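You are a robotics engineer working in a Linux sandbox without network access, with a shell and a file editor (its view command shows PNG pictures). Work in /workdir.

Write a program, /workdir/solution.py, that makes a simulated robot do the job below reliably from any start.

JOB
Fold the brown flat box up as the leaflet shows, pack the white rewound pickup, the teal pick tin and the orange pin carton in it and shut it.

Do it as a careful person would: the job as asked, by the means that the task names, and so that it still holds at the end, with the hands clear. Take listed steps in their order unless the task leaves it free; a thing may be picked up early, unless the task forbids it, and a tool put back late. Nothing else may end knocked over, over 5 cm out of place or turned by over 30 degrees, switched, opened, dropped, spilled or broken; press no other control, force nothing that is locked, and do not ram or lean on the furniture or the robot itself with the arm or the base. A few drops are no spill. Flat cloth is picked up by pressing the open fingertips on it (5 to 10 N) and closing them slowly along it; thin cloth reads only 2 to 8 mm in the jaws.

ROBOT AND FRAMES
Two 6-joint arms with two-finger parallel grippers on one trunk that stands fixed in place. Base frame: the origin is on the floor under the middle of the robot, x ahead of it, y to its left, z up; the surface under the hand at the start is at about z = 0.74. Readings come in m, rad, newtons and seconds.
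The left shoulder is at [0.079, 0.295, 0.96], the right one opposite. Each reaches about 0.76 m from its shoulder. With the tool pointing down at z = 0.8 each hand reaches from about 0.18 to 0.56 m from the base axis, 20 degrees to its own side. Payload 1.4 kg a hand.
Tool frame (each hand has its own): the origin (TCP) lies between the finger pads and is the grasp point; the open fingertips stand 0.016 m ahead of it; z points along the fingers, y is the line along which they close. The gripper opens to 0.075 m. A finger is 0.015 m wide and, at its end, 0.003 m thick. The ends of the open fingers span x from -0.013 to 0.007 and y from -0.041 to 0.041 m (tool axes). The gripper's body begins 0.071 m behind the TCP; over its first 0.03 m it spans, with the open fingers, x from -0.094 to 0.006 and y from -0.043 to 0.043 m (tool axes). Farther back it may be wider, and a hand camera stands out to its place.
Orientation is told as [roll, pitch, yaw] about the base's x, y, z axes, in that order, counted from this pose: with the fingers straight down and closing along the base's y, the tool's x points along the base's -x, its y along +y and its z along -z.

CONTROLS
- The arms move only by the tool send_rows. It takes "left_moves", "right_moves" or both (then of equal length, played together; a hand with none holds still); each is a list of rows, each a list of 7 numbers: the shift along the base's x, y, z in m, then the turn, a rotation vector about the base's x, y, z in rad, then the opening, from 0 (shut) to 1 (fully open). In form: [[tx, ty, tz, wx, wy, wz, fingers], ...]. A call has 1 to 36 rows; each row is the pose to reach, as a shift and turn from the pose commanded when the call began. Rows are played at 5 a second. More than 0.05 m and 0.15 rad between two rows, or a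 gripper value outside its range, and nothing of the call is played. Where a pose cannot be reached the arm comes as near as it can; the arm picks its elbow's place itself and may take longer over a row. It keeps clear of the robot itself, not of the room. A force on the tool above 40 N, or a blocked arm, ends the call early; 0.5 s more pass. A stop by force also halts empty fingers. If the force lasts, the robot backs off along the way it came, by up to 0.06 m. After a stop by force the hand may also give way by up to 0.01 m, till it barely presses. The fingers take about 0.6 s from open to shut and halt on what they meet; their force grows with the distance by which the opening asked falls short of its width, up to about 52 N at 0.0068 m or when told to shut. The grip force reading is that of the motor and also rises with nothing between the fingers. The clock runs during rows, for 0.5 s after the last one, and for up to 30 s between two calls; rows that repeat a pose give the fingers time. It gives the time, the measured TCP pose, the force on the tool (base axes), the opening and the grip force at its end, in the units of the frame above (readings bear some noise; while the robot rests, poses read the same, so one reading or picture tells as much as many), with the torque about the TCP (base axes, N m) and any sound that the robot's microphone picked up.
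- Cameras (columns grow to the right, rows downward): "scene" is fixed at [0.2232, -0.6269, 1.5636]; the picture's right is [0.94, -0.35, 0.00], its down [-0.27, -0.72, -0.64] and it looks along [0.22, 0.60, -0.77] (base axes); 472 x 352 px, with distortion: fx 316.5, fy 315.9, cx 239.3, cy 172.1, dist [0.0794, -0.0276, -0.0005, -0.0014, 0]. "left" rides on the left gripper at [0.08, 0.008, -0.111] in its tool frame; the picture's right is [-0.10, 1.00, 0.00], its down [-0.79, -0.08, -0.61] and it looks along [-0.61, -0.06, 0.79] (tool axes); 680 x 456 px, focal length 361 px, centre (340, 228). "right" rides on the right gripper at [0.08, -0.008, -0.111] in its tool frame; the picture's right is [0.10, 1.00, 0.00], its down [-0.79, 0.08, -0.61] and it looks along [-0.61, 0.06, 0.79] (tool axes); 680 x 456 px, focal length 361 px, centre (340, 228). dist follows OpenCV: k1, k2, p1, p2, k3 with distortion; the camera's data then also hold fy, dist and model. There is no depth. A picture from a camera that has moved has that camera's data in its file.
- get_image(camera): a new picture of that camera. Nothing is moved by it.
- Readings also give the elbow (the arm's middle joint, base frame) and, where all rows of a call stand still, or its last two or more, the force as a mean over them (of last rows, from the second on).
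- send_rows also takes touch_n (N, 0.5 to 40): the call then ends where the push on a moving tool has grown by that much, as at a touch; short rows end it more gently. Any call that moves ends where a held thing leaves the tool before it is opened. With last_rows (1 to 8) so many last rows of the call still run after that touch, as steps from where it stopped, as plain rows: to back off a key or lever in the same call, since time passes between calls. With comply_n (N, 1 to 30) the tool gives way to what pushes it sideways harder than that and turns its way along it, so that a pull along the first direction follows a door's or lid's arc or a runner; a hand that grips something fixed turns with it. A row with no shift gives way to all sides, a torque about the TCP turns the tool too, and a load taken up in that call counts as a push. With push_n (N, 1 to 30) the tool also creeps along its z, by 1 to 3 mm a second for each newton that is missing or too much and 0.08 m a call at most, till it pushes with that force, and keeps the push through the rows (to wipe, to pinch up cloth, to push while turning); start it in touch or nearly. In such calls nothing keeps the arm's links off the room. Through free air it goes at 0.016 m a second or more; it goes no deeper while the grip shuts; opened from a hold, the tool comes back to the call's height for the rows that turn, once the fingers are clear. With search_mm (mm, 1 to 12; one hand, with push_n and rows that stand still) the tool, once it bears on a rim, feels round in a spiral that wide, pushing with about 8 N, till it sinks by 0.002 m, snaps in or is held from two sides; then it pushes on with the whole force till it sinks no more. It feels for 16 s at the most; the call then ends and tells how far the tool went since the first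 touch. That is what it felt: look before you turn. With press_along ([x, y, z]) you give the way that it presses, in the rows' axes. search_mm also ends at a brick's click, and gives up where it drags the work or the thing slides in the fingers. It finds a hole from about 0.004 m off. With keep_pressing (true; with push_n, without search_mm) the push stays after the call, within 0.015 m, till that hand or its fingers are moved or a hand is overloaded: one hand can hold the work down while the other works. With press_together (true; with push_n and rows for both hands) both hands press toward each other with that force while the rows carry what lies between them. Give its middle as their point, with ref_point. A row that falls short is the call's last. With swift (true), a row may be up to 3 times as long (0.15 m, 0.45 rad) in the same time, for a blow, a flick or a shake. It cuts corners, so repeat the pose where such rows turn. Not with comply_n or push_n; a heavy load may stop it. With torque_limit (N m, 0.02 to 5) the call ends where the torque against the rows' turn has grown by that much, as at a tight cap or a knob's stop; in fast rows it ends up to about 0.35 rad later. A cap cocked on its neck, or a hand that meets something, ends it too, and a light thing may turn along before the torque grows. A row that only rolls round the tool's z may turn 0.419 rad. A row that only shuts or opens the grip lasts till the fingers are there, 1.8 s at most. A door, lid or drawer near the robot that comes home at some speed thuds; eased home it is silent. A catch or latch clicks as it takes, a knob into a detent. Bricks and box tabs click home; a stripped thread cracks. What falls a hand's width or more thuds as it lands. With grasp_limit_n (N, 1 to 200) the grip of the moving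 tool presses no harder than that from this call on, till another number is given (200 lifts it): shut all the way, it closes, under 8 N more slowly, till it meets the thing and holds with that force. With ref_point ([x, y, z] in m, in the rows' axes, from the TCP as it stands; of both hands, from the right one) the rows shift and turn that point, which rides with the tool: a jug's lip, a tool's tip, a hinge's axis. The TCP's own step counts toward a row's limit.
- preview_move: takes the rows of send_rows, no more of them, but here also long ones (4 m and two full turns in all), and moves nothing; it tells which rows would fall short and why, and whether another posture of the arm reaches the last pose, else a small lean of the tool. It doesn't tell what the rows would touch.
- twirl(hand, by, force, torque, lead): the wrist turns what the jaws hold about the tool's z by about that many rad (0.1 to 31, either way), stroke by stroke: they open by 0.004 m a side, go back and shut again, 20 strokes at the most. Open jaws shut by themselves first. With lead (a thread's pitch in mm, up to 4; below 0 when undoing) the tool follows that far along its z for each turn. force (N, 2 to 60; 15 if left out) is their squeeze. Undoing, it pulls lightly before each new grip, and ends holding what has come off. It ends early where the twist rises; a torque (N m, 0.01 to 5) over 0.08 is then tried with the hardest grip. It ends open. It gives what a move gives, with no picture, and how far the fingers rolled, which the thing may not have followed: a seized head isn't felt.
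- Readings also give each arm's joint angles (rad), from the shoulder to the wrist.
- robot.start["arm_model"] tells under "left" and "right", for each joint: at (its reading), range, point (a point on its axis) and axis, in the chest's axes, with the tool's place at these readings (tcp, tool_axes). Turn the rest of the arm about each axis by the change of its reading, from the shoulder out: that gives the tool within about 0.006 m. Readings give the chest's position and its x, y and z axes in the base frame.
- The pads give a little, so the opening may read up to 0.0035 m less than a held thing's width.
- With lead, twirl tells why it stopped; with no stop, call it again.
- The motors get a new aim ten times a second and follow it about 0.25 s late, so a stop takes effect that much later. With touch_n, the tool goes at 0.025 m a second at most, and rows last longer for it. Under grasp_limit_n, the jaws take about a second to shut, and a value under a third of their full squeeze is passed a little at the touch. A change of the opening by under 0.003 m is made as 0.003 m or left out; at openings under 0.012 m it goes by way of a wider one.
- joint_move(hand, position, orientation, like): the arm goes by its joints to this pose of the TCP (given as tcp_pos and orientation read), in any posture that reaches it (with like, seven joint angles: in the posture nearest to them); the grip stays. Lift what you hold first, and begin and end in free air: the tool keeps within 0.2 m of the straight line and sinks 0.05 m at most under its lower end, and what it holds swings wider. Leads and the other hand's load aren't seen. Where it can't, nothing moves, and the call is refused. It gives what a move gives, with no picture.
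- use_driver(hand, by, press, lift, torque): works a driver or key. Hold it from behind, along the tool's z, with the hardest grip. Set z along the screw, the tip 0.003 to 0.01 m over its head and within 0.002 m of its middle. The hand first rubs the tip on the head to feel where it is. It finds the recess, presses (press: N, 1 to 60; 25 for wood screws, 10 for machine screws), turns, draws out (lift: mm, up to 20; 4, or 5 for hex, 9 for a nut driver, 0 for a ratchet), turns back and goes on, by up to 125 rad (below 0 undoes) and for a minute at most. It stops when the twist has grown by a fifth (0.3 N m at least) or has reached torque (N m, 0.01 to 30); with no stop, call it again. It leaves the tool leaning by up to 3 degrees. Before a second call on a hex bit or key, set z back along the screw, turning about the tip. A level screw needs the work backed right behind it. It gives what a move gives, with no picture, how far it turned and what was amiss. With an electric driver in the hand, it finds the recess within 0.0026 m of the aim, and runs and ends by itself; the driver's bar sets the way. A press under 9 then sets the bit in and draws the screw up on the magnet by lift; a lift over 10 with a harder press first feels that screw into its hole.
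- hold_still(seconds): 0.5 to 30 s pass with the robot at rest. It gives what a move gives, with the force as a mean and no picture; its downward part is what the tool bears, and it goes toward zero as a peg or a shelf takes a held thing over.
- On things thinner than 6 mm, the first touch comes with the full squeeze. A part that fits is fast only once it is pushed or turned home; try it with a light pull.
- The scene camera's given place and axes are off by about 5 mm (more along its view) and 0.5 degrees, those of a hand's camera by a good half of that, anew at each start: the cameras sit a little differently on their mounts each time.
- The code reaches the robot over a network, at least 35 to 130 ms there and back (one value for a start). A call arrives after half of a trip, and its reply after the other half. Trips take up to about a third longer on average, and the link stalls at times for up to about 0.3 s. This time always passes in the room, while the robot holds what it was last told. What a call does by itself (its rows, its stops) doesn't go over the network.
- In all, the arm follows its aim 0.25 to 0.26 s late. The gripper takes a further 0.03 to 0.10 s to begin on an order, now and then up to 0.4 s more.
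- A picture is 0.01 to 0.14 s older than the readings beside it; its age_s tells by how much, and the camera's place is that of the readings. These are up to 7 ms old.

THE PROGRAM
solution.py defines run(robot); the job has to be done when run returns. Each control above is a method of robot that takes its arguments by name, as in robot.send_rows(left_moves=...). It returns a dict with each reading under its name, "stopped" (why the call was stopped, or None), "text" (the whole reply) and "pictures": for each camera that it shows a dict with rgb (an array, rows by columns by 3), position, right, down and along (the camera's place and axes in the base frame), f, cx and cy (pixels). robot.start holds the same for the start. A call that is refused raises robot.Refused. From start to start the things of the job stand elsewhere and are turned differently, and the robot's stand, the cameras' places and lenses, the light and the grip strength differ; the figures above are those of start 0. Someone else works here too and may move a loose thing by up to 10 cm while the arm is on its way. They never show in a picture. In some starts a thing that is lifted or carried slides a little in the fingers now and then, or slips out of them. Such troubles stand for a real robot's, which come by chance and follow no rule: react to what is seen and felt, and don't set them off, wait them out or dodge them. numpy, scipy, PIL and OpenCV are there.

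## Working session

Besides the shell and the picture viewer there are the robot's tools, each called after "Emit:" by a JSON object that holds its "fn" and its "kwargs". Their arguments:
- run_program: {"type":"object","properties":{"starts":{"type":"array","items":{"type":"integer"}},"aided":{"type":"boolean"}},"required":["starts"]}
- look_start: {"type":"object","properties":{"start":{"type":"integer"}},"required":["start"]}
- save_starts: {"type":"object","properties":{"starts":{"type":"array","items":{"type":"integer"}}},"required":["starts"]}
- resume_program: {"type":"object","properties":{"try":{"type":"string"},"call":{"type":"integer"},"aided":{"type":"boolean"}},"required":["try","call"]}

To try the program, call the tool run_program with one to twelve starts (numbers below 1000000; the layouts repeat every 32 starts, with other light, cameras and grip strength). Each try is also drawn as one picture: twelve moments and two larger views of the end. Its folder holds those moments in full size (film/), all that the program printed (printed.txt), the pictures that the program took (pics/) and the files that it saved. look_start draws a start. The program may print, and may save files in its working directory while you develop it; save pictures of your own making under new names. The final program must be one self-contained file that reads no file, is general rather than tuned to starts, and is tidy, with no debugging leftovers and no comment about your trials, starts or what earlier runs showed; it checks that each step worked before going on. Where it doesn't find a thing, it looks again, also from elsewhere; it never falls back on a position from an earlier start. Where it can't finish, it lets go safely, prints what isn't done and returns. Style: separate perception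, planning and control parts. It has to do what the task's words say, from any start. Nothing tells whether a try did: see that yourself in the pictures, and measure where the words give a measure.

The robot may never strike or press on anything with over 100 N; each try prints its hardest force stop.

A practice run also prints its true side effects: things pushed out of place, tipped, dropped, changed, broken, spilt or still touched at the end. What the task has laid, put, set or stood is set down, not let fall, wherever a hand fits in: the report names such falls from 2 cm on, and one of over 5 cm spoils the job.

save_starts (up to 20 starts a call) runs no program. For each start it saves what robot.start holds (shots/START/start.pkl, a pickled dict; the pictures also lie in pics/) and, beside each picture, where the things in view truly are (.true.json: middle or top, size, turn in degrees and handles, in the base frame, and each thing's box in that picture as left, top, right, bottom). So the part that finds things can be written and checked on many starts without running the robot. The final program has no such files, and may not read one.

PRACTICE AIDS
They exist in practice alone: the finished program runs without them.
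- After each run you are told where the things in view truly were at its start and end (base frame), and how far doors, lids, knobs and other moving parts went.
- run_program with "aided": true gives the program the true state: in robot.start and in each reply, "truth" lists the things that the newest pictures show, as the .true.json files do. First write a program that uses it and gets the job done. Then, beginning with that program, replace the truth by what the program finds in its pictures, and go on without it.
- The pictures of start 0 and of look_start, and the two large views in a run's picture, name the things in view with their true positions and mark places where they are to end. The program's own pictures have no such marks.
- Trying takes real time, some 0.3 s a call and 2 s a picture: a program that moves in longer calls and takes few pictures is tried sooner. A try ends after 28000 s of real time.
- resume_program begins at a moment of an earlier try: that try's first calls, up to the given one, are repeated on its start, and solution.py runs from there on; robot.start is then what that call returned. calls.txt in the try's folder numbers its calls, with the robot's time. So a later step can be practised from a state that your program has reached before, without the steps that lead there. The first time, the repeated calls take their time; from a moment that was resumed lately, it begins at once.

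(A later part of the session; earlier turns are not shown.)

Emit:
{"fn": "run_program", "kwargs": {"starts": [23,16,7,2], "aided": true}}

```text
start 23: the program ran to its end; ended at 276 s after 105 calls; force stops 0; side effects: flat box is still touched; picture: runs/057_start23/film.png
truly, at the start (base frame, m): brown flat box middle [0.388, -0.02, 0.741], turned -92.0 degrees; white rewound pickup middle [0.276, 0.185, 0.749], turned 19.0 degrees; brown flat box inside top [0.39, -0.02, 0.743], turned -92.0 degrees; teal pick tin middle [0.32, -0.238, 0.748], turned 25.0 degrees; orange pin carton middle [0.537, -0.254, 0.748], turned -43.0 degrees; brown flat box left front ear middle [0.311, 0.1, 0.741], turned to -0.0 degrees (shut 90.0, open 0.0); brown flat box inner wall middle [0.261, -0.016, 0.741], turned to -0.0 degrees (shut 90.0, open 0.0); brown flat box wall top middle [0.285, -0.017, 0.741], turned to -0.0 degrees (shut 90.0, open 0.0); brown flat box front wall middle [0.31, -0.018, 0.741], turned to -0.0 degrees (shut 90.0, open 0.0); brown flat box left side middle [0.392, 0.098, 0.741], turned to 0.0 degrees (shut 90.0, open 0.0); brown flat box right front ear middle [0.304, -0.136, 0.741], turned to -0.0 degrees (shut 90.0, open 0.0); brown flat box right side middle [0.384, -0.138, 0.741], turned to 0.0 degrees (shut 90.0, open 0.0); brown flat box left back ear middle [0.469, 0.095, 0.741], turned to 0.0 degrees (shut 90.0, open 0.0); brown flat box back wall middle [0.466, -0.023, 0.741], turned to -0.0 degrees (shut 90.0, open 0.0); brown flat box right back ear middle [0.462, -0.14, 0.741], turned to 0.0 degrees (shut 90.0, open 0.0); small valve middle [0.358, -0.379, 0.778], turned -90.0 degrees
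truly, at the end (base frame, m): brown flat box middle [0.367, -0.004, 0.742], turned -93.0 degrees; white rewound pickup middle [0.276, 0.185, 0.749], turned 19.0 degrees; brown flat box inside top [0.369, -0.004, 0.743], turned -93.0 degrees; orange pin carton middle [0.537, -0.254, 0.748], turned -43.0 degrees; brown flat box left front ear middle [0.312, 0.07, 0.764], turned to 78.3 degrees (shut 90.0, open 0.0); brown flat box front wall middle [0.291, 0.0, 0.75], turned to 22.1 degrees (shut 90.0, open 0.0); brown flat box wall top middle [0.267, 0.001, 0.759], turned to -0.1 degrees (shut 90.0, open 0.0); brown flat box left side middle [0.372, 0.094, 0.763], turned to 88.0 degrees (shut 90.0, open 0.0); brown flat box inner wall middle [0.245, 0.002, 0.768], turned to 0.2 degrees (shut 90.0, open 0.0); brown flat box left back ear middle [0.426, 0.067, 0.764], turned to 84.2 degrees (shut 90.0, open 0.0); brown flat box right back ear middle [0.42, -0.078, 0.763], turned to 82.5 degrees (shut 90.0, open 0.0); brown flat box right front ear middle [0.309, -0.07, 0.763], turned to 86.0 degrees (shut 90.0, open 0.0); brown flat box right side middle [0.363, -0.1, 0.763], turned to 90.0 degrees (shut 90.0, open 0.0); brown flat box back wall middle [0.445, -0.007, 0.742], turned to -0.1 degrees (shut 90.0, open 0.0); brown flat box right lid wing middle [0.516, -0.118, 0.742], turned to 0.4 degrees (shut 90.0, open 0.0); brown flat box lid middle [0.518, -0.011, 0.742], turned to 0.1 degrees (shut 90.0, open 0.0)
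truly, parts that move: brown flat box left front ear turns from 90 (shut) to 0 (open) degrees: -0 at the start, -75.5 to 147.5 on the way, 78.3 at the end; brown flat box inner wall turns from 90 (shut) to 0 (open) degrees: -0 at the start, -0 to 1.4 on the way, 0.2 at the end; brown flat box wall top turns from 90 (shut) to 0 (open) degrees: -0 at the start, -0.1 to 0.6 on the way, -0.1 at the end; brown flat box front wall turns from 90 (shut) to 0 (open) degrees: -0 at the start, -0.8 to 30.3 on the way, 22.1 at the end; brown flat box left side turns from 90 (shut) to 0 (open) degrees: 0 at the start, 0 to 159.8 on the way, 88 at the end; brown flat box right front ear turns from 90 (shut) to 0 (open) degrees: -0 at the start, -73.8 to 150.2 on the way, 86 at the end; brown flat box right side turns from 90 (shut) to 0 (open) degrees: 0 at the start, 0 to 159.3 on the way, 90 at the end; brown flat box left back ear turns from 90 (shut) to 0 (open) degrees: 0 at the start, -75.5 to 148.3 on the way, 84.2 at the end
 85, 'rfe': 87, 'rbe': 85}
catch left [[0.0, 0.0], [0.0, 0.0]]
[84] 228s push: LS=90 RS=92 lfe=85 rfe=86 lbe=85 rbe=83 IW=1 box[388, -20, 741] -91 t0 |l tip[-89.7, -135.7, 0.6] P[10.6, -0.6, -11.0] w0
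[85] 232s caught: LS=89 RS=90 lfe=85 rfe=86 lbe=85 rbe=83 FW=30 top=1 IW=1 box[387, -20, 741] -90 t0 |l tip[-58.2, -40.0, 101.1] P[3.2, 0.1, -4.8] w0
[88] 240s lifted: LS=89 RS=90 lfe=85 rfe=86 lbe=85 rbe=83 FW=30 top=1 IW=1 box[387, -19, 741] -91 t0 |l tip[-108.4, -62.8, 86.8] P[1.1, -0.1, -3.3] w0
[90] 248s rolled: LS=89 RS=90 lfe=85 rfe=86 lbe=85 rbe=83 FW=23 box[387, -19, 741] -91 t0 |l tip[-42.9, -44.9, 37.6] P[1.5, 0.5, -5.4] w46
[92] 252s r130: LS=89 RS=90 lfe=85 rfe=86 lbe=85 rbe=83 FW=23 box[387, -18, 741] -91 t0 |l tip[-42.1, -46.8, 22.2] P[2.1, 1.2, -6.9] w37
[94] 256s latch 200: LS=87 RS=90 lfe=91 rfe=86 lbe=84 rbe=83 FW=23 box[390, -19, 744] -91 t1 |l tip[-35.5, -52.8, 23.5] P[0.7, 0.8, -2.5] w2
[95] 258s latch 22: LS=92 RS=90 lfe=91 rfe=86 lbe=84 rbe=83 FW=23 box[381, -11, 741] -93 t0 |l tip[-46.9, -62.9, 11.1] P[1.1, 0.5, -17.0] w2
[96] 259s latch 15: LS=92 RS=90 lfe=91 rfe=86 lbe=84 rbe=83 FW=23 box[381, -11, 741] -93 t0 |l tip[-46.2, -62.1, 11.7] P[1.7, 0.8, -19.0] w2
[97] 261s latch 10: LS=92 RS=90 lfe=91 rfe=86 lbe=84 rbe=83 FW=23 box[381, -11, 741] -93 t0 |l tip[-46.3, -62.2, 8.7] P[0.8, 0.3, -14.8] w3
[98] 263s latch 200: LS=91 RS=90 lfe=86 rfe=86 lbe=84 rbe=83 FW=22 box[377, -10, 741] -93 t0 |l tip[-35.9, -52.0, 25.0] P[2.0, 1.1, -5.8] w0
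[99] 266s latch 22: LS=91 RS=90 lfe=85 rfe=86 lbe=84 rbe=83 FW=23 box[367, -4, 742] -93 t0 |l tip[-56.3, -68.9, 2.4] P[0.7, 0.3, -7.6] w0
[100] 267s latch 15: LS=91 RS=90 lfe=85 rfe=86 lbe=84 rbe=82 FW=23 box[367, -4, 742] -93 t0 |l tip[-56.3, -68.9, 2.4] P[0.7, 0.3, -7.7] w0
[101] 268s latch 10: LS=91 RS=90 lfe=85 rfe=86 lbe=84 rbe=82 FW=23 box[367, -4, 742] -93 t0 |l tip[-56.3, -68.9, 2.4] P[0.7, 0.3, -7.7] w0
[102] 271s latch 200: LS=88 RS=90 lfe=78 rfe=86 lbe=84 rbe=82 FW=22 box[367, -4, 742] -93 t0 |l tip[-35.8, -53.1, 24.5] P[1.4, 0.8, -4.1] w0
[103] 273s latch 22: LS=88 RS=90 lfe=78 rfe=86 lbe=84 rbe=82 FW=22 box[367, -4, 742] -93 t0 |l tip[-56.6, -71.9, 2.5] P[1.0, 0.7, -8.1] w0
[104] 275s latch 15: LS=88 RS=90 lfe=78 rfe=86 lbe=84 rbe=82 FW=22 box[367, -4, 742] -93 t0 |l tip[-56.6, -71.9, 2.5] P[1.0, 0.7, -8.1] w0
[105] 276s latch 10: LS=88 RS=90 lfe=78 rfe=86 lbe=84 rbe=82 FW=22 box[367, -4, 742] -93 t0 |l tip[-56.6, -71.9, 2.5] P[1.0, 0.7, -8.1] w0
GIVEUP the inner wall's tabs don't click in

start 16: the program ran to its end; ended at 536 s after 198 calls; force stops 0; side effects: none; picture: runs/057_start16/film.png
truly, at the start (base frame, m): brown flat box middle [0.428, -0.038, 0.741], turned -102.0 degrees; white rewound pickup middle [0.575, 0.123, 0.749], turned -35.0 degrees; brown flat box inside top [0.43, -0.039, 0.743], turned -102.0 degrees; teal pick tin middle [0.328, -0.282, 0.748], turned -161.0 degrees; orange pin carton middle [0.493, -0.268, 0.748], turned -171.0 degrees; yellow patch plug middle [0.417, 0.434, 0.747], turned 90.0 degrees; white power plug middle [0.427, 0.497, 0.745], turned 90.0 degrees; yellow patch plug middle [0.417, 0.386, 0.747], turned 90.0 degrees; yellow patch lead middle [0.306, 0.41, 0.743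]; pedal board middle [0.539, 0.52, 0.782], turned -90.0 degrees; white power plug middle [0.427, 0.324, 0.745], turned 90.0 degrees; rectifier valve middle [0.408, -0.481, 0.794], turned -55.0 degrees; white power lead middle [0.316, 0.3, 0.742]; black amplifier knob middle [0.35, -0.57, 0.749], turned -130.0 degrees; white power plug middle [0.427, 0.276, 0.745], turned 90.0 degrees; small valve middle [0.408, -0.429, 0.778], turned -90.0 degrees
truly, at the end (base frame, m): brown flat box middle [0.416, -0.021, 0.741], turned -103.0 degrees; white rewound pickup middle [0.442, 0.038, 0.752], turned -14.0 degrees; brown flat box inside top [0.418, -0.021, 0.743], turned -103.0 degrees; teal pick tin middle [0.417, -0.052, 0.751], turned 156.0 degrees; orange pin carton middle [0.391, -0.007, 0.768], turned 167.0 degrees; brown flat box right side middle [0.394, -0.114, 0.763], turned to 90.6 degrees (shut 90.0, open 0.0); brown flat box left side middle [0.443, 0.094, 0.747], turned to 13.9 degrees (shut 90.0, open 0.0); brown flat box left front ear middle [0.365, 0.112, 0.747], turned to 1.2 degrees (shut 90.0, open 0.0); white power plug middle [0.427, 0.276, 0.745], turned 90.0 degrees; brown flat box right front ear middle [0.348, -0.076, 0.763], turned to 89.6 degrees (shut 90.0, open 0.0); brown flat box left back ear middle [0.518, 0.076, 0.747], turned to 0.8 degrees (shut 90.0, open 0.0); brown flat box right back ear middle [0.454, -0.103, 0.763], turned to 84.2 degrees (shut 90.0, open 0.0); white power plug middle [0.427, 0.324, 0.745], turned 90.0 degrees; brown flat box wall top middle [0.364, -0.008, 0.785], turned to 88.8 degrees (shut 90.0, open 0.0); brown flat box inner wall middle [0.367, -0.009, 0.764], turned to 90.2 degrees (shut 90.0, open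 0.0); white power lead middle [0.316, 0.3, 0.742]
truly, parts that move: brown flat box right front ear turns from 90 (shut) to 0 (open) degrees: -0 at the start, -75.9 to 149.3 on the way, 89.6 at the end; brown flat box right side turns from 90 (shut) to 0 (open) degrees: 0 at the start, 0 to 159.9 on the way, 90.6 at the end; brown flat box front wall turns from 90 (shut) to 0 (open) degrees: -0 at the start, -0 to 90.6 on the way, 89.3 at the end; brown flat box wall top turns from 90 (shut) to 0 (open) degrees: -0 at the start, -0 to 98.8 on the way, 88.8 at the end; brown flat box inner wall turns from 90 (shut) to 0 (open) degrees: -0 at the start, -0 to 111.8 on the way, 90.2 at the end; brown flat box left front ear turns from 90 (shut) to 0 (open) degrees: -0 at the start, -0 to 1.3 on the way, 1.2 at the end; brown flat box left side turns from 90 (shut) to 0 (open) degrees: 0 at the start, 0 to 37 on the way, 13.9 at the end; brown flat box back wall turns from 90 (shut) to 0 (open) degrees: -0 at the start, -0.6 to 2.1 on the way, 0 at the end
p=89 IW=90 lw=6 box[414, -26, 741] -104 t0 |l tip[-179.6, 108.9, 3.0] P[0.2, 0.2, 0.2] w18
[176] 481s over None: LS=14 RS=90 lfe=1 rfe=90 lbe=1 rbe=84 FW=89 top=89 IW=90 lw=6 box[414, -26, 741] -104 t0 |l tip[-56.9, 4.3, 60.0] P[-0.4, -0.5, 2.2] w18
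[178] 483s put: LS=14 RS=90 lfe=1 rfe=90 lbe=1 rbe=84 FW=89 top=89 IW=90 lw=6 box[414, -26, 741] -104 t0 |l tip[-57.1, 2.5, 6.8] P[0.4, 1.4, -3.6] w18
  fit 27 0.34 [ 2.2 -6.7 -0.3] -0.3 {'lbe': 75, 'rbe': 85, 'lw': 96, 'rw': 100, 'b': 29, 'l': -7, 'f': 68}
[(array([-59.3,  12.6,   3. ]), np.float64(0.9))]
[180] 486s packed: LS=14 RS=90 lfe=1 rfe=90 lbe=1 rbe=84 FW=89 top=89 IW=90 lw=6 box[414, -26, 741] -104 t0 |l tip[-57.8, 13.1, 93.4] P[-0.3, -0.5, 2.3] w28
CK packed call 181
  fit 30 0.25 [-2.3 -0.7 -0.7] 0.5 {'lbe': 75, 'rbe': 85, 'lw': 96, 'rw': 100, 'b': 29, 'l': -5, 'f': 73}
shut left [[0.0, 0.0], [0.0, 0.0]]
[186] 510s over: LS=14 RS=90 lfe=1 rfe=90 lbe=1 rbe=84 FW=89 top=89 IW=90 box[415, -25, 741] -104 t0 |l tip[-14.2, -36.3, 81.5] P[0.1, -0.2, 0.1] w74 |r tip[97.7, -62.1, 38.1] P[-4.1, 0.7, -18.3] w0
[187] 513s bent -2.3 1.5: LS=14 RS=90 lfe=1 rfe=90 lbe=1 rbe=84 FW=89 top=89 IW=90 box[415, -25, 741] -104 t0 |l tip[-12.8, -15.6, 69.4] P[-0.4, -0.5, 1.1] w39
[188] 514s bent -1.3 1.0: LS=14 RS=90 lfe=1 rfe=90 lbe=1 rbe=84 FW=89 top=89 IW=90 box[415, -25, 741] -104 t0 |l tip[-13.3, -16.6, 69.3] P[0.1, -0.3, 0.4] w39
[189] 514s bent 0.9 0.8: LS=14 RS=90 lfe=1 rfe=90 lbe=1 rbe=84 FW=89 top=89 IW=90 box[415, -24, 741] -104 t0 |l tip[-14.4, -20.1, 63.3] P[-0.4, -1.0, 1.9] w39
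[190] 515s bent 1.2 1.0: LS=14 RS=90 lfe=1 rfe=90 lbe=1 rbe=84 FW=89 top=89 IW=90 box[416, -24, 741] -104 t0 |l tip[-13.7, -21.7, 57.4] P[-0.0, -1.0, 2.0] w39
[191] 516s bent -3.8 1.2: LS=14 RS=90 lfe=1 rfe=90 lbe=1 rbe=84 FW=89 top=89 IW=90 box[416, -24, 741] -104 t0 |l tip[-14.9, -17.7, 58.0] P[1.1, 0.5, -2.3] w38
[192] 517s dipped -14.3: LS=14 RS=90 lfe=1 rfe=90 lbe=1 rbe=84 FW=89 top=89 IW=90 box[416, -24, 741] -104 t0 |l tip[-13.3, -7.8, 61.8] P[0.8, -3.5, -3.1] w38
[193] 520s peeled: LS=14 RS=91 lfe=1 rfe=90 lbe=1 rbe=84 FW=89 top=89 IW=90 box[415, -23, 742] -103 t0 |l tip[-16.2, -39.1, 46.8] P[0.0, -0.9, 1.4] w55
[195] 524s pressed: LS=14 RS=91 lfe=1 rfe=90 lbe=1 rbe=84 FW=89 top=89 IW=90 box[416, -21, 741] -103 t0 |l tip[-19.7, -44.3, 36.4] P[0.1, -0.5, 1.0] w62
[197] 533s shut: LS=14 RS=91 lfe=1 rfe=90 lbe=1 rbe=84 FW=89 top=89 IW=90 box[416, -21, 741] -103 t0 |l tip[-12.1, -38.4, 115.0] P[-0.6, -0.5, 3.7] w62
CK s9 call 198

start 7: the program ran to its end; ended at 546 s after 206 calls; force stops 0; side effects: none; picture: runs/057_start7/film.png
truly, at the start (base frame, m): brown flat box middle [0.442, 0.103, 0.741], turned -105.0 degrees; white rewound pickup middle [0.482, 0.312, 0.749], turned -31.0 degrees; brown flat box inside top [0.443, 0.103, 0.743], turned -105.0 degrees; teal pick tin middle [0.621, -0.131, 0.748], turned -155.0 degrees; orange pin carton middle [0.358, -0.076, 0.748], turned -146.0 degrees; brown flat box wall top middle [0.342, 0.13, 0.741], turned to -0.0 degrees (shut 90.0, open 0.0); brown flat box front wall middle [0.366, 0.123, 0.741], turned to -0.0 degrees (shut 90.0, open 0.0); brown flat box inner wall middle [0.318, 0.136, 0.741], turned to -0.0 degrees (shut 90.0, open 0.0); brown flat box left front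 ear middle [0.394, 0.238, 0.741], turned to -0.0 degrees (shut 90.0, open 0.0); brown flat box left side middle [0.472, 0.218, 0.741], turned to 0.0 degrees (shut 90.0, open 0.0); brown flat box right front ear middle [0.334, 0.01, 0.741], turned to -0.0 degrees (shut 90.0, open 0.0); brown flat box right side middle [0.412, -0.011, 0.741], turned to 0.0 degrees (shut 90.0, open 0.0); small valve middle [0.458, -0.229, 0.778], turned -90.0 degrees; brown flat box back wall middle [0.517, 0.083, 0.741], turned to -0.0 degrees (shut 90.0, open 0.0); brown flat box left back ear middle [0.547, 0.198, 0.741], turned to 0.0 degrees (shut 90.0, open 0.0); rectifier valve middle [0.458, -0.281, 0.794], turned -55.0 degrees
truly, at the end (base frame, m): brown flat box middle [0.322, 0.114, 0.741], turned -81.0 degrees; white rewound pickup middle [0.316, 0.172, 0.752], turned 10.0 degrees; teal pick tin middle [0.697, -0.179, 0.748], turned -158.0 degrees; orange pin carton middle [0.324, 0.132, 0.751], turned -171.0 degrees; brown flat box left lid wing middle [0.382, 0.214, 0.825], turned to 97.9 degrees (shut 90.0, open 0.0); brown flat box right lid wing middle [0.418, 0.023, 0.825], turned to 35.6 degrees (shut 90.0, open 0.0); brown flat box left back ear middle [0.365, 0.193, 0.763], turned to 86.2 degrees (shut 90.0, open 0.0); brown flat box left side middle [0.307, 0.209, 0.763], turned to 90.2 degrees (shut 90.0, open 0.0); brown flat box lid flap middle [0.398, 0.125, 0.88], turned to 69.7 degrees (shut 90.0, open 0.0); brown flat box right side middle [0.34, -0.002, 0.747], turned to 15.9 degrees (shut 90.0, open 0.0); brown flat box lid middle [0.411, 0.127, 0.822], turned to 45.0 degrees (shut 90.0, open 0.0); brown flat box right back ear middle [0.416, 0.01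, 0.748], turned to 0.9 degrees (shut 90.0, open 0.0); small valve middle [0.458, -0.229, 0.778], turned -90.0 degrees; brown flat box right front ear middle [0.26, -0.015, 0.747], turned to -1.2 degrees (shut 90.0, open 0.0); brown flat box back wall middle [0.394, 0.125, 0.756], turned to 42.6 degrees (shut 90.0, open 0.0); rectifier valve middle [0.458, -0.281, 0.794], turned -55.0 degrees
truly, parts that move: brown flat box wall top turns from 90 (shut) to 0 (open) degrees: -0 at the start, -1 to 99.1 on the way, 80.4 at the end; brown flat box front wall turns from 90 (shut) to 0 (open) degrees: -0 at the start, -0.8 to 90.6 on the way, 89.4 at the end; brown flat box inner wall turns from 90 (shut) to 0 (open) degrees: -0 at the start, -0.1 to 110.1 on the way, 98.5 at the end; brown flat box left front ear turns from 90 (shut) to 0 (open) degrees: -0 at the start, -77.6 to 147 on the way, 89.5 at the end; brown flat box left side turns from 90 (shut) to 0 (open) degrees: 0 at the start, 0 to 160.4 on the way, 90.2 at the end; brown flat box right front ear turns from 90 (shut) to 0 (open) degrees: -0 at the start, -1.4 to 1.2 on the way, -1.2 at the end; brown flat box right side turns from 90 (shut) to 0 (open) degrees: 0 at the start, 0 to 39.4 on the way, 15.9 at the end; brown flat box back wall turns from 90 (shut) to 0 (open) degrees: -0 at the start, -0.6 to 85.5 on the way, 42.6 at the end
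1 lid=1 flap=70 lw=98 box[397, 101, 741] -89 t0 |l tip[-55.8, 6.3, 61.4] P[-0.5, -0.5, 1.7] w18
[186] 493s put: LS=90 RS=17 lfe=90 lbe=86 rbe=1 FW=89 top=80 IW=99 BW=41 lid=1 lw=98 box[397, 101, 741] -89 t0 |l tip[-56.8, 3.8, 6.7] P[0.2, 0.2, -1.6] w18
  fit 43 0.61 [ 1.2 -4.2  5.6] -1.0 {'lbe': 84, 'rbe': 85, 'lw': 98, 'rw': 83, 'b': 46, 'l': 0, 'f': 67}
[(array([-57.1,   9.1,   3. ]), np.float64(1.5))]
[188] 496s packed: LS=90 RS=17 lfe=90 lbe=86 FW=89 top=80 IW=99 BW=41 lid=1 flap=70 lw=98 box[397, 101, 741] -89 t0 |l tip[-57.5, 8.0, 96.4] P[-0.2, -0.4, 1.9] w28
CK packed call 189
  fit 92 0.7 [5.3 3.7 1.1] -0.7 {'lbe': 84, 'rbe': 85, 'lw': 98, 'rw': 85, 'b': 31, 'l': 10, 'f': 72}
shut left [[0.0, 0.0], [0.0, 0.0]]
[194] 519s over: RS=16 rfe=-1 lbe=89 FW=89 top=80 IW=99 BW=86 lid=4 flap=70 lw=98 rw=36 box[340, 103, 741] -80 t0 |l tip[-13.9, -31.2, 82.3] P[0.1, -1.3, 0.4] w75 |r tip[120.2, -72.1, 11.7] P[0.3, -0.1, -0.4] w0
[195] 522s bent -8.0 1.5: RS=16 rfe=-1 lbe=89 rbe=1 top=80 IW=99 BW=85 lid=8 flap=92 lw=98 rw=36 box[336, 103, 741] -79 t0 |l tip[-13.3, -6.5, 76.8] P[0.6, -0.1, -1.9] w42
[196] 523s bent -4.4 -0.1: RS=16 rfe=-1 lbe=89 rbe=1 top=80 IW=99 BW=86 lid=8 flap=94 lw=98 rw=36 box[336, 103, 741] -79 t0 |l tip[-12.2, -10.0, 75.7] P[-0.1, -1.4, -0.8] w43
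[197] 524s bent -8.6 -1.0: RS=16 rfe=-1 lbe=88 rbe=1 top=80 IW=99 BW=74 lid=29 flap=96 lw=98 rw=36 box[336, 103, 741] -79 t0 |l tip[-10.7, -9.0, 71.5] P[1.0, -1.6, -4.9] w43
[198] 525s bent -5.5 -2.0: RS=16 rfe=-1 lbe=88 FW=89 top=80 IW=99 BW=61 lid=52 flap=90 lw=98 rw=36 box[336, 103, 741] -79 t0 |l tip[-8.9, -13.3, 63.7] P[-1.2, -4.5, -0.2] w40
[199] 526s bent -7.2 -2.0: RS=16 rfe=-1 lbe=87 FW=89 top=80 IW=99 BW=56 lid=61 flap=89 lw=98 rw=36 box[336, 103, 741] -80 t0 |l tip[-8.6, -12.6, 60.1] P[-1.1, -3.9, -1.4] w40
[200] 527s dipped -7.1: RS=16 rfe=-1 lbe=88 FW=89 top=80 IW=99 BW=52 lid=68 flap=90 lw=98 rw=36 box[336, 103, 741] -80 t0 |l tip[-8.9, -13.3, 56.0] P[-1.1, -3.0, -2.7] w42
[201] 530s peeled: RS=16 rfe=-1 lbe=86 FW=89 top=80 IW=99 BW=44 lid=67 flap=78 lw=98 rw=36 box[335, 103, 741] -80 t0 |l tip[-10.3, -14.5, 55.2] P[-0.1, -4.6, -2.0] w59
[203] 534s pressed: LS=90 RS=16 lbe=86 FW=89 top=80 IW=99 BW=24 lid=82 flap=72 lw=98 rw=36 box[327, 106, 741] -84 t0 |l tip[-10.6, -14.3, 45.8] P[-1.4, -5.5, -1.1] w62
[205] 543s shut: RS=16 rfe=-1 lbe=87 rbe=1 top=80 IW=98 BW=48 lid=50 flap=70 lw=98 rw=36 box[316, 110, 741] -86 t0 |l tip[-13.4, -34.6, 116.9] P[-0.4, -0.6, 3.4] w62
CK s9 call 206

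start 2: the program ran to its end; ended at 297 s after 113 calls; force stops 1, the hardest at 41 N; side effects: flat box is still touched; flat box front is still touched; flat box left front ear is still touched; picture: runs/057_start2/film.png
truly, at the start (base frame, m): brown flat box middle [0.487, 0.062, 0.741], turned -58.0 degrees; white rewound pickup middle [0.493, 0.268, 0.749], turned 23.0 degrees; brown flat box inside top [0.488, 0.063, 0.743], turned -58.0 degrees; teal pick tin middle [0.634, -0.083, 0.748], turned -106.0 degrees; orange pin carton middle [0.503, -0.204, 0.748], turned 25.0 degrees; brown flat box left side middle [0.423, 0.161, 0.741], turned to 0.0 degrees (shut 90.0, open 0.0); brown flat box left front ear middle [0.356, 0.118, 0.741], turned to -0.0 degrees (shut 90.0, open 0.0); brown flat box inner wall middle [0.379, -0.007, 0.741], turned to -0.0 degrees (shut 90.0, open 0.0); brown flat box left back ear middle [0.489, 0.203, 0.741], turned to 0.0 degrees (shut 90.0, open 0.0); brown flat box wall top middle [0.399, 0.006, 0.741], turned to -0.0 degrees (shut 90.0, open 0.0); brown flat box front wall middle [0.42, 0.02, 0.741], turned to -0.0 degrees (shut 90.0, open 0.0); brown flat box right front ear middle [0.482, -0.081, 0.741], turned to -0.0 degrees (shut 90.0, open 0.0); brown flat box left lid wing middle [0.559, 0.235, 0.741], turned to 0.0 degrees (shut 90.0, open 0.0); small valve middle [0.458, -0.279, 0.778], turned -90.0 degrees; brown flat box back wall middle [0.553, 0.104, 0.741], turned to -0.0 degrees (shut 90.0, open 0.0); brown flat box right side middle [0.55, -0.038, 0.741], turned to 0.0 degrees (shut 90.0, open 0.0)
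truly, at the end (base frame, m): brown flat box middle [0.404, 0.026, 0.741], turned -75.0 degrees; white rewound pickup middle [0.493, 0.268, 0.749], turned 23.0 degrees; brown flat box inside top [0.406, 0.026, 0.743], turned -75.0 degrees; teal pick tin middle [0.634, -0.083, 0.748], turned -106.0 degrees; orange pin carton middle [0.503, -0.204, 0.748], turned 25.0 degrees; brown flat box left front ear middle [0.331, 0.078, 0.762], turned to 82.3 degrees (shut 90.0, open 0.0); brown flat box front wall middle [0.328, 0.006, 0.741], turned to 0.0 degrees (shut 90.0, open 0.0); brown flat box left side middle [0.379, 0.119, 0.763], turned to 92.1 degrees (shut 90.0, open 0.0); brown flat box wall top middle [0.304, 0.0, 0.741], turned to 0.1 degrees (shut 90.0, open 0.0); brown flat box right side middle [0.429, -0.068, 0.763], turned to 88.1 degrees (shut 90.0, open 0.0); brown flat box inner wall middle [0.28, -0.007, 0.742], turned to 0.1 degrees (shut 90.0, open 0.0); brown flat box left back ear middle [0.439, 0.109, 0.762], turned to 85.0 degrees (shut 90.0, open 0.0); brown flat box right back ear middle [0.476, -0.03, 0.764], turned to 83.9 degrees (shut 90.0, open 0.0); brown flat box right front ear middle [0.369, -0.056, 0.764], turned to 87.1 degrees (shut 90.0, open 0.0); brown flat box back wall middle [0.48, 0.046, 0.742], turned to 0.1 degrees (shut 90.0, open 0.0); small valve middle [0.458, -0.279, 0.778], turned -90.0 degrees
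truly, parts that move: brown flat box left side turns from 90 (shut) to 0 (open) degrees: 0 at the start, 0 to 159.5 on the way, 92.1 at the end; brown flat box left front ear turns from 90 (shut) to 0 (open) degrees: -0 at the start, -74.7 to 148.5 on the way, 82.3 at the end; brown flat box inner wall turns from 90 (shut) to 0 (open) degrees: -0 at the start, -0 to 0.1 on the way, 0.1 at the end; brown flat box left back ear turns from 90 (shut) to 0 (open) degrees: 0 at the start, -74.6 to 149.2 on the way, 85 at the end; brown flat box wall top turns from 90 (shut) to 0 (open) degrees: -0 at the start, -0 to 0.1 on the way, 0.1 at the end; brown flat box front wall turns from 90 (shut) to 0 (open) degrees: -0 at the start, -0.6 to 8 on the way, 0 at the end; brown flat box right front ear turns from 90 (shut) to 0 (open) degrees: -0 at the start, -75.2 to 151.8 on the way, 87.1 at the end; brown flat box left lid wing turns from 90 (shut) to 0 (open) degrees: 0 at the start, 0 to 0.4 on the way, 0.4 at the end
LS=89 RS=92 lfe=86 rfe=88 lbe=85 rbe=84 box[397, 28, 741] -83 t0 |l tip[-102.7, -138.1, -4.1] P[10.3, -0.4, -6.2] w0
[93] 252s caught: LS=89 RS=92 lfe=86 rfe=88 lbe=85 rbe=84 box[397, 28, 741] -83 t0 |l tip[-115.5, -54.3, 88.9] P[17.4, 0.7, -16.2] w0
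[96] 260s lifted: LS=89 RS=92 lfe=86 rfe=88 lbe=85 rbe=84 box[397, 27, 741] -83 t0 |l tip[-170.0, -76.0, 74.4] P[11.0, 0.9, -3.2] w0
[98] 268s rolled: LS=88 RS=88 lfe=86 rfe=88 lbe=85 rbe=84 box[397, 27, 741] -83 t0 |l tip[-87.7, -55.5, 29.3] P[-11.4, -23.5, 52.7] w47
[100] 273s r130: LS=82 RS=88 lfe=86 rfe=88 lbe=85 rbe=84 box[397, 27, 742] -83 t0 |l tip[-86.1, -56.1, 13.7] P[-11.3, -23.7, 49.1] w37
[102] 276s latch 200: LS=83 RS=88 lfe=87 rfe=87 lbe=85 rbe=84 FW=2 box[393, 34, 754] -78 t8 |l tip[-81.4, -64.6, 8.0] P[-11.7, -22.8, 41.8] w2
[103] 278s latch 22: LS=86 RS=88 lfe=86 rfe=87 lbe=85 rbe=84 FW=8 BW=-1 box[394, 35, 750] -77 t8 |l tip[-82.5, -64.4, 3.4] P[0.0, 0.0, 0.0] w2 STOP stopped in row 7 (left hand): the force on the tool passed its limit at 41 N (the readings are from after the stop); the commanded pose is now the measured one
[104] 280s latch 15: LS=92 RS=88 lfe=84 rfe=87 lbe=85 rbe=84 box[396, 36, 741] -77 t0 |l tip[-80.6, -67.2, -2.0] P[7.5, -0.3, -18.2] w3
[105] 282s latch 10: LS=92 RS=88 lfe=84 rfe=87 lbe=85 rbe=84 box[396, 36, 741] -77 t0 |l tip[-80.4, -67.2, -1.8] P[7.7, -0.2, -19.4] w3
[106] 284s latch 200: LS=89 RS=88 lfe=82 rfe=87 lbe=85 rbe=84 box[407, 23, 744] -75 t1 |l tip[-44.1, -57.8, 10.7] P[1.7, 0.6, 0.6] w2
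[107] 287s latch 22: LS=92 RS=88 lfe=82 rfe=87 lbe=85 rbe=84 box[403, 25, 741] -75 t0 |l tip[-51.6, -64.1, -1.2] P[1.1, 0.4, -13.1] w2
[108] 288s latch 15: LS=92 RS=88 lfe=83 rfe=87 lbe=85 rbe=84 box[403, 25, 741] -75 t0 |l tip[-51.9, -63.7, -2.1] P[0.9, 0.3, -11.7] w3
[109] 289s latch 10: LS=92 RS=88 lfe=83 rfe=87 lbe=85 rbe=84 box[403, 25, 742] -75 t0 |l tip[-51.4, -63.9, -1.6] P[0.5, 0.1, -11.2] w3
[110] 292s latch 200: LS=91 RS=88 lfe=82 rfe=87 lbe=85 rbe=84 box[406, 24, 744] -75 t1 |l tip[-41.9, -57.7, 10.2] P[1.4, 1.0, 0.8] w2
[111] 294s latch 22: LS=92 RS=88 lfe=82 rfe=87 lbe=85 rbe=84 box[404, 26, 741] -75 t0 |l tip[-50.2, -63.2, -0.4] P[0.7, 0.5, -13.4] w2
[112] 296s latch 15: LS=92 RS=88 lfe=82 rfe=87 lbe=85 rbe=84 box[404, 26, 741] -75 t0 |l tip[-49.4, -62.4, -1.0] P[0.5, 0.3, -12.5] w3
[113] 297s latch 10: LS=92 RS=88 lfe=82 rfe=87 lbe=85 rbe=84 box[404, 26, 741] -75 t0 |l tip[-49.6, -62.5, -1.5] P[0.4, 0.4, -12.2] w3
GIVEUP the inner wall's tabs don't click in
```

```bash
cd /workdir/runs; for k in 23 2; do echo == $k; cut -c1-210 057_start$k/printed.txt | head -52; done
```

```text
== 23
fits [(182, 1.0), (181, 0.98), (188, 0.98), (216, 0.99), (172, 0.99), (173, 1.0), (182, 0.97), (182, 0.98), (214, 0.98), (152, 0.99)] [0.5 0.9 0.9 1.6 1.7 0.6 0.2 1.1 1.4 1.7] [385.2 -12.4] -90.47427746449526
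items {'pickup': array([269., 189.]), 'tin': array([ 322., -232.]), 'carton': array([ 543., -247.])} 0.20400000000000001
CK s0 call 23
  fit 99 0.96 [-0.2 -1.2 -0.9] -0.1 {}
side left [[0.0, 0.0], [0.0, 0.0]]
[28] 54s push:  box[388, -20, 741] -92 t0 |l tip[-135.8, -0.7, -2.6] P[12.6, 0.5, -7.4] w0
[29] 56s caught: LS=43 box[388, -20, 741] -92 t0 |l tip[-125.6, 0.1, 26.6] P[12.5, -0.0, -6.1] w0
[30] 63s turned: LS=126 box[388, -20, 741] -92 t0 |l tip[-74.8, 1.0, 30.3] P[1.7, -0.4, -1.0] w0
[31] 64s peak: LS=147 lfe=-26 lbe=-26 box[388, -20, 741] -92 t0 |l tip[-65.0, -0.8, 16.8] P[5.0, 0.3, -15.2] w0
[34] 75s folded: LS=92 lfe=-40 lbe=-40 box[388, -19, 741] -92 t0 |l tip[-121.0, -0.8, 77.3] P[0.0, 0.2, -0.8] w0
CK s1 call 35
  fit 81 0.82 [-0.   1.1 -0.2] -0.1 {'ls': 93}
side right [[0.0, 0.0], [0.0, 0.0]]
[40] 85s push: LS=92 lfe=-40 lbe=-40 box[388, -19, 741] -92 t0 |r tip[135.8, -1.1, -3.5] P[-12.4, 0.3, -6.1] w0
[41] 88s caught: LS=92 RS=39 lfe=-40 lbe=-40 box[388, -19, 741] -92 t0 |r tip[126.9, -0.7, 24.3] P[-12.5, 0.0, -3.9] w0
[42] 94s turned: LS=92 RS=126 lfe=-40 lbe=-40 box[388, -19, 741] -92 t0 |r tip[74.8, -0.8, 29.5] P[-1.9, 0.3, -1.4] w0
[43] 96s peak: LS=92 RS=147 lfe=-40 rfe=-26 lbe=-40 rbe=-26 box[388, -19, 741] -92 t0 |r tip[65.3, -2.0, 17.0] P[-5.0, 0.4, -15.9] w0
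[46] 106s folded: LS=92 RS=92 lfe=-40 rfe=-39 lbe=-40 rbe=-39 box[388, -21, 742] -92 t0 |r tip[121.4, -0.0, 74.5] P[1.0, 0.2, 1.8] w0
CK s2 call 47
  fit 93 0.83 [ 0.9 -2.  -0.8] 0.0 {'ls': 81, 'rs': 93}
front ear left [[0.0, 0.0], [0.0, 0.0]]
[51] 117s front first: LS=91 RS=92 lfe=57 rbe=-39 box[388, -21, 742] -92 t0 |l tip[-68.1, -78.2, 14.6] P[1.5, 1.2, -1.6] w0
[54] 130s front second: LS=88 lfe=148 lbe=-40 rbe=-39 FW=-1 IW=1 box[388, -21, 742] -92 t0 |l tip[-74.8, -21.0, 15.5] P[-0.8, 0.9, -2.6] w0
[58] 150s back: LS=91 RS=91 lfe=85 rfe=-39 lbe=148 rbe=-39 IW=1 box[388, -20, 741] -92 t0 |l tip[-72.1, 25.7, 11.9] P[-0.5, -0.4, 1.6] w0
[62] 162s ears: LS=92 RS=91 lfe=85 rfe=-39 lbe=85 rbe=-39 IW=1 box[388, -19, 741] -92 t0 |l tip[-113.6, -1.0, 78.7] P[-0.2, -0.0, 1.1] w0
CK s3 call 63
  fit 130 0.93 [-1.8  3.  -0.6] 0.2 {'ls': 93, 'rs': 81, 'lfe': 84, 'lbe': 85}
front ear right [[0.0, 0.0], [0.0, 0.0]]
[67] 174s front first: LS=92 RS=93 rfe=58 lbe=85 FW=-1 IW=1 box[388, -19, 742] -92 t0 |r tip[68.1, -78.9, 13.0] P[-0.4, 0.8, 2.0] w0
[70] 186s front second: RS=86 rfe=150 lbe=85 rbe=-39 IW=1 box[388, -19, 742] -92 t0 |r tip[75.0, -21.3, 14.5] P[0.5, 0.6, -1.5] w0
[74] 206s back: LS=91 RS=90 lfe=85 rfe=86 lbe=85 rbe=146 IW=1 box[388, -19, 741] -92 t0 |r tip[72.3, 26.3, 14.3] P[-0.1, -0.7, -0.4] w0
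[78] 218s ears: LS=90 RS=92 lfe=85 rfe=86 lbe=85 rbe=83 IW=1 box[388, -20, 741] -92 t0 |r tip[113.1, 0.3, 78.5] P[-0.2, 0.1, -0.5] w0
CK s4 call 79
  fit 138 0.98 [ 1.9 -1.2  0.1] -0.2 {'ls': 93, 'rs': 93, 'lfe': 84, 'lbe': 85, 'rfe': 87, 'rbe': 85}
catch left [[0.0, 0.0], [0.0, 0.0]]
[84] 228s push: LS=90 RS=92 lfe=85 rfe=86 lbe=85 rbe=83 IW=1 box[388, -20, 741] -91 t0 |l tip[-89.7, -135.7, 0.6] P[10.6, -0.6, -11.0] w0
[85] 232s caught: LS=89 RS=90 lfe=85 rfe=86 lbe=85 rbe=83 FW=30 top=1 IW=1 box[387, -20, 741] -90 t0 |l tip[-58.2, -40.0, 101.1] P[3.2, 0.1, -4.8] w0
[88] 240s lifted: LS=89 RS=90 lfe=85 rfe=86 lbe=85 rbe=83 FW=30 top=1 IW=1 box[387, -19, 741] -91 t0 |l tip[-108.4, -62.8, 86.8] P[1.1, -0.1, -3.3] w0
[90] 248s rolled: LS=89 RS=90 lfe=85 rfe=86 lbe=85 rbe=83 FW=23 box[387, -19, 741] -91 t0 |l tip[-42.9, -44.9, 37.6] P[1.5, 0.5, -5.4] w46
[92] 252s r130: LS=89 RS=90 lfe=85 rfe=86 lbe=85 rbe=83 FW=23 box[387, -18, 741] -91 t0 |l tip[-42.1, -46.8, 22.2] P[2.1, 1.2, -6.9] w37
[94] 256s latch 200: LS=87 RS=90 lfe=91 rfe=86 lbe=84 rbe=83 FW=23 box[390, -19, 744] -91 t1 |l tip[-35.5, -52.8, 23.5] P[0.7, 0.8, -2.5] w2
[95] 258s latch 22: LS=92 RS=90 lfe=91 rfe=86 lbe=84 rbe=83 FW=23 box[381, -11, 741] -93 t0 |l tip[-46.9, -62.9, 11.1] P[1.1, 0.5, -17.0] w2
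[96] 259s latch 15: LS=92 RS=90 lfe=91 rfe=86 lbe=84 rbe=83 FW=23 box[381, -11, 741] -93 t0 |l tip[-46.2, -62.1, 11.7] P[1.7, 0.8, -19.0] w2
[97] 261s latch 10: LS=92 RS=90 lfe=91 rfe=86 lbe=84 rbe=83 FW=23 box[381, -11, 741] -93 t0 |l tip[-46.3, -62.2, 8.7] P[0.8, 0.3, -14.8] w3
[98] 263s latch 200: LS=91 RS=90 lfe=86 rfe=86 lbe=84 rbe=83 FW=22 box[377, -10, 741] -93 t0 |l tip[-35.9, -52.0, 25.0] P[2.0, 1.1, -5.8] w0
[99] 266s latch 22: LS=91 RS=90 lfe=85 rfe=86 lbe=84 rbe=83 FW=23 box[367, -4, 742] -93 t0 |l tip[-56.3, -68.9, 2.4] P[0.7, 0.3, -7.6] w0
[100] 267s latch 15: LS=91 RS=90 lfe=85 rfe=86 lbe=84 rbe=82 FW=23 box[367, -4, 742] -93 t0 |l tip[-56.3, -68.9, 2.4] P[0.7, 0.3, -7.7] w0
[101] 268s latch 10: LS=91 RS=90 lfe=85 rfe=86 lbe=84 rbe=82 FW=23 box[367, -4, 742] -93 t0 |l tip[-56.3, -68.9, 2.4] P[0.7, 0.3, -7.7] w0
[102] 271s latch 200: LS=88 RS=90 lfe=78 rfe=86 lbe=84 rbe=82 FW=22 box[367, -4, 742] -93 t0 |l tip[-35.8, -53.1, 24.5] P[1.4, 0.8, -4.1] w0
[103] 273s latch 22: LS=88 RS=90 lfe=78 rfe=86 lbe=84 rbe=82 FW=22 box[367, -4, 742] -93 t0 |l tip[-56.6, -71.9, 2.5] P[1.0, 0.7, -8.1] w0
[104] 275s latch 15: LS=88 RS=90 lfe=78 rfe=86 lbe=84 rbe=82 FW=22 box[367, -4, 742] -93 t0 |l tip[-56.6, -71.9, 2.5] P[1.0, 0.7, -8.1] w0
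[105] 276s latch 10: LS=88 RS=90 lfe=78 rfe=86 lbe=84 rbe=82 FW=22 box[367, -4, 742] -93 t0 |l tip[-56.6, -71.9, 2.5] P[1.0, 0.7, -8.1] w0
== 2
fits [(203, 1.0), (214, 1.0), (175, 0.99), (213, 0.99), (166, 0.94), (219, 0.99), (179, 1.01), (217, 0.98), (210, 0.99), (163, 0.91)] [0.6 1.1 1.2 1.6 1.7 0.9 1.4 1.2 1.6 2.8] [486.1  66.4] -57.140630480960105
items {'pickup': array([493., 271.]), 'tin': array([634., -78.]), 'carton': array([ 505., -199.])} 0.308
CK s0 call 23
  fit 89 0.9 [ 0.4 -1.4 -0.2] -0.2 {}
side left [[0.0, 0.0], [0.0, -24.0]]
[28] 58s push:  box[487, 62, 741] -58 t0 |l tip[-137.1, 0.3, -1.8] P[13.9, -0.1, -9.3] w0
[29] 61s caught: LS=49 box[487, 62, 741] -58 t0 |l tip[-123.2, 0.4, 30.2] P[12.3, -0.5, -9.0] w0
[30] 67s turned: LS=126 box[487, 62, 741] -58 t0 |l tip[-75.8, 1.8, 29.6] P[2.2, -0.6, -1.2] w0
[31] 69s peak: LS=147 lfe=-27 lbe=-27 box[487, 62, 741] -58 t0 |l tip[-66.8, 1.2, 16.6] P[5.3, -0.3, -15.1] w0
[34] 79s folded: LS=92 lfe=-40 lbe=-40 box[487, 62, 741] -58 t0 |l tip[-121.1, -0.4, 76.2] P[-1.1, 0.2, 1.2] w0
CK s1 call 35
carry left [393.   31.4] -83.0
  fit 117 0.83 [-0.7  0.2 -0.8] 0.2 {'ls': 92}
[39] 88s gripped: LS=90 lfe=-40 lbe=-40 box[487, 62, 741] -58 t0 |l tip[-96.4, 8.8, 22.7] P[0.1, -0.0, -1.5] w2
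[40] 92s drawn: LS=90 lfe=-40 lbe=-40 box[397, 28, 742] -83 t0 |l tip[-103.5, -46.5, 22.9] P[0.1, -0.0, -1.5] w2
  fit 118 0.79 [0.8 1.6 0.7] 0.4 {'ls': 93}
[42] 94s carried: LS=90 lfe=-40 lbe=-40 box[397, 28, 742] -83 t0 |l tip[-98.0, 6.1, 98.6] P[-0.2, 0.3, 2.0] w36
  fit 81 0.84 [-0.9  1.4  0. ] 0.2 {'ls': 93}
side right [[0.0, 0.0], [0.0, 0.0]]
[48] 105s push: LS=90 lfe=-40 lbe=-40 box[397, 28, 741] -83 t0 |r tip[133.6, -0.8, -4.0] P[-11.6, 0.5, -6.1] w0
[49] 108s caught: LS=90 RS=40 lfe=-40 lbe=-40 box[396, 28, 741] -83 t0 |r tip[124.4, -0.5, 24.0] P[-12.1, 0.1, -4.6] w0
[50] 114s turned: LS=90 RS=122 lfe=-40 lbe=-40 box[396, 28, 741] -83 t0 |r tip[75.7, -0.3, 30.2] P[-2.1, 0.3, -2.8] w0
[51] 116s peak: LS=90 RS=146 lfe=-40 rfe=-23 lbe=-40 rbe=-23 box[396, 28, 741] -83 t0 |r tip[63.5, -2.0, 16.2] P[-4.1, 0.6, -14.1] w0
[54] 126s folded: LS=90 RS=92 lfe=-40 rfe=-40 lbe=-40 rbe=-40 box[397, 28, 741] -83 t0 |r tip[121.8, -0.1, 75.6] P[1.2, -0.3, 1.9] w0
CK s2 call 55
  fit 97 0.79 [0.2 0.1 0.1] -0.0 {'ls': 80, 'rs': 93}
front ear left [[0.0, 0.0], [0.0, -8.0]]
[59] 138s front first: LS=90 RS=92 lfe=56 rbe=-40 box[397, 28, 742] -83 t0 |l tip[-67.9, -77.8, 14.0] P[0.4, 0.8, 0.4] w0
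[62] 151s front second: LS=87 lfe=148 lbe=-40 rbe=-40 box[397, 28, 742] -83 t0 |l tip[-75.6, -20.4, 14.9] P[-0.6, 0.1, -0.1] w0
[66] 171s back: LS=91 RS=87 lfe=86 rfe=-40 lbe=149 rbe=-40 box[397, 28, 741] -83 t0 |l tip[-71.6, 25.9, 12.9] P[-0.2, -0.4, 0.3] w0
[70] 182s ears: LS=92 RS=87 lfe=86 rfe=-40 lbe=85 rbe=-40 box[397, 29, 742] -83 t0 |l tip[-112.9, -0.3, 76.7] P[-1.5, 0.1, 3.4] w0
CK s3 call 71
  fit 117 0.87 [-2.7  0.6  0.2] 0.2 {'ls': 94, 'rs': 81, 'lfe': 86, 'lbe': 86}
front ear right [[0.0, 0.0], [0.0, 0.0]]
[75] 194s front first: LS=92 RS=89 rfe=51 lbe=85 box[397, 29, 742] -83 t0 |r tip[68.0, -79.0, 13.4] P[-0.0, 0.8, 1.1] w0
[78] 207s front second: RS=86 rfe=152 lbe=85 rbe=-40 box[397, 29, 742] -83 t0 |r tip[74.6, -21.4, 14.5] P[0.7, 0.3, 0.4] w0
[82] 227s back: LS=89 RS=91 lfe=86 rfe=88 lbe=85 rbe=147 box[397, 28, 741] -83 t0 |r tip[70.2, 27.6, 12.6] P[0.1, -0.8, 0.7] w0
[86] 238s ears: LS=89 RS=92 lfe=86 rfe=88 lbe=85 rbe=84 box[397, 28, 741] -83 t0 |r tip[114.4, -0.6, 76.6] P[1.5, -0.4, 2.6] w0
CK s4 call 87
  fit 131 0.94 [4.1 0.2 0.5] -0.3 {'ls': 94, 'rs': 93, 'lfe': 86, 'lbe': 86, 'rfe': 84, 'rbe': 86}
catch left [[0.0, 0.0], [0.0, 0.0]]
[92] 248s push: LS=89 RS=92 lfe=86 rfe=88 lbe=85 rbe=84 box[397, 28, 741] -83 t0 |l tip[-102.7, -138.1, -4.1] P[10.3, -0.4, -6.2] w0
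[93] 252s caught: LS=89 RS=92 lfe=86 rfe=88 lbe=85 rbe=84 box[397, 28, 741] -83 t0 |l tip[-115.5, -54.3, 88.9] P[17.4, 0.7, -16.2] w0
[96] 260s lifted: LS=89 RS=92 lfe=86 rfe=88 lbe=85 rbe=84 box[397, 27, 741] -83 t0 |l tip[-170.0, -76.0, 74.4] P[11.0, 0.9, -3.2] w0
[98] 268s rolled: LS=88 RS=88 lfe=86 rfe=88 lbe=85 rbe=84 box[397, 27, 741] -83 t0 |l tip[-87.7, -55.5, 29.3] P[-11.4, -23.5, 52.7] w47
[100] 273s r130: LS=82 RS=88 lfe=86 rfe=88 lbe=85 rbe=84 box[397, 27, 742] -83 t0 |l tip[-86.1, -56.1, 13.7] P[-11.3, -23.7, 49.1] w37
[102] 276s latch 200: LS=83 RS=88 lfe=87 rfe=87 lbe=85 rbe=84 FW=2 box[393, 34, 754] -78 t8 |l tip[-81.4, -64.6, 8.0] P[-11.7, -22.8, 41.8] w2
[103] 278s latch 22: LS=86 RS=88 lfe=86 rfe=87 lbe=85 rbe=84 FW=8 BW=-1 box[394, 35, 750] -77 t8 |l tip[-82.5, -64.4, 3.4] P[0.0, 0.0, 0.0] w2 STOP stopped in row 7 (left hand): the force on the tool passed its
[104] 280s latch 15: LS=92 RS=88 lfe=84 rfe=87 lbe=85 rbe=84 box[396, 36, 741] -77 t0 |l tip[-80.6, -67.2, -2.0] P[7.5, -0.3, -18.2] w3
[105] 282s latch 10: LS=92 RS=88 lfe=84 rfe=87 lbe=85 rbe=84 box[396, 36, 741] -77 t0 |l tip[-80.4, -67.2, -1.8] P[7.7, -0.2, -19.4] w3
[106] 284s latch 200: LS=89 RS=88 lfe=82 rfe=87 lbe=85 rbe=84 box[407, 23, 744] -75 t1 |l tip[-44.1, -57.8, 10.7] P[1.7, 0.6, 0.6] w2
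[107] 287s latch 22: LS=92 RS=88 lfe=82 rfe=87 lbe=85 rbe=84 box[403, 25, 741] -75 t0 |l tip[-51.6, -64.1, -1.2] P[1.1, 0.4, -13.1] w2
```

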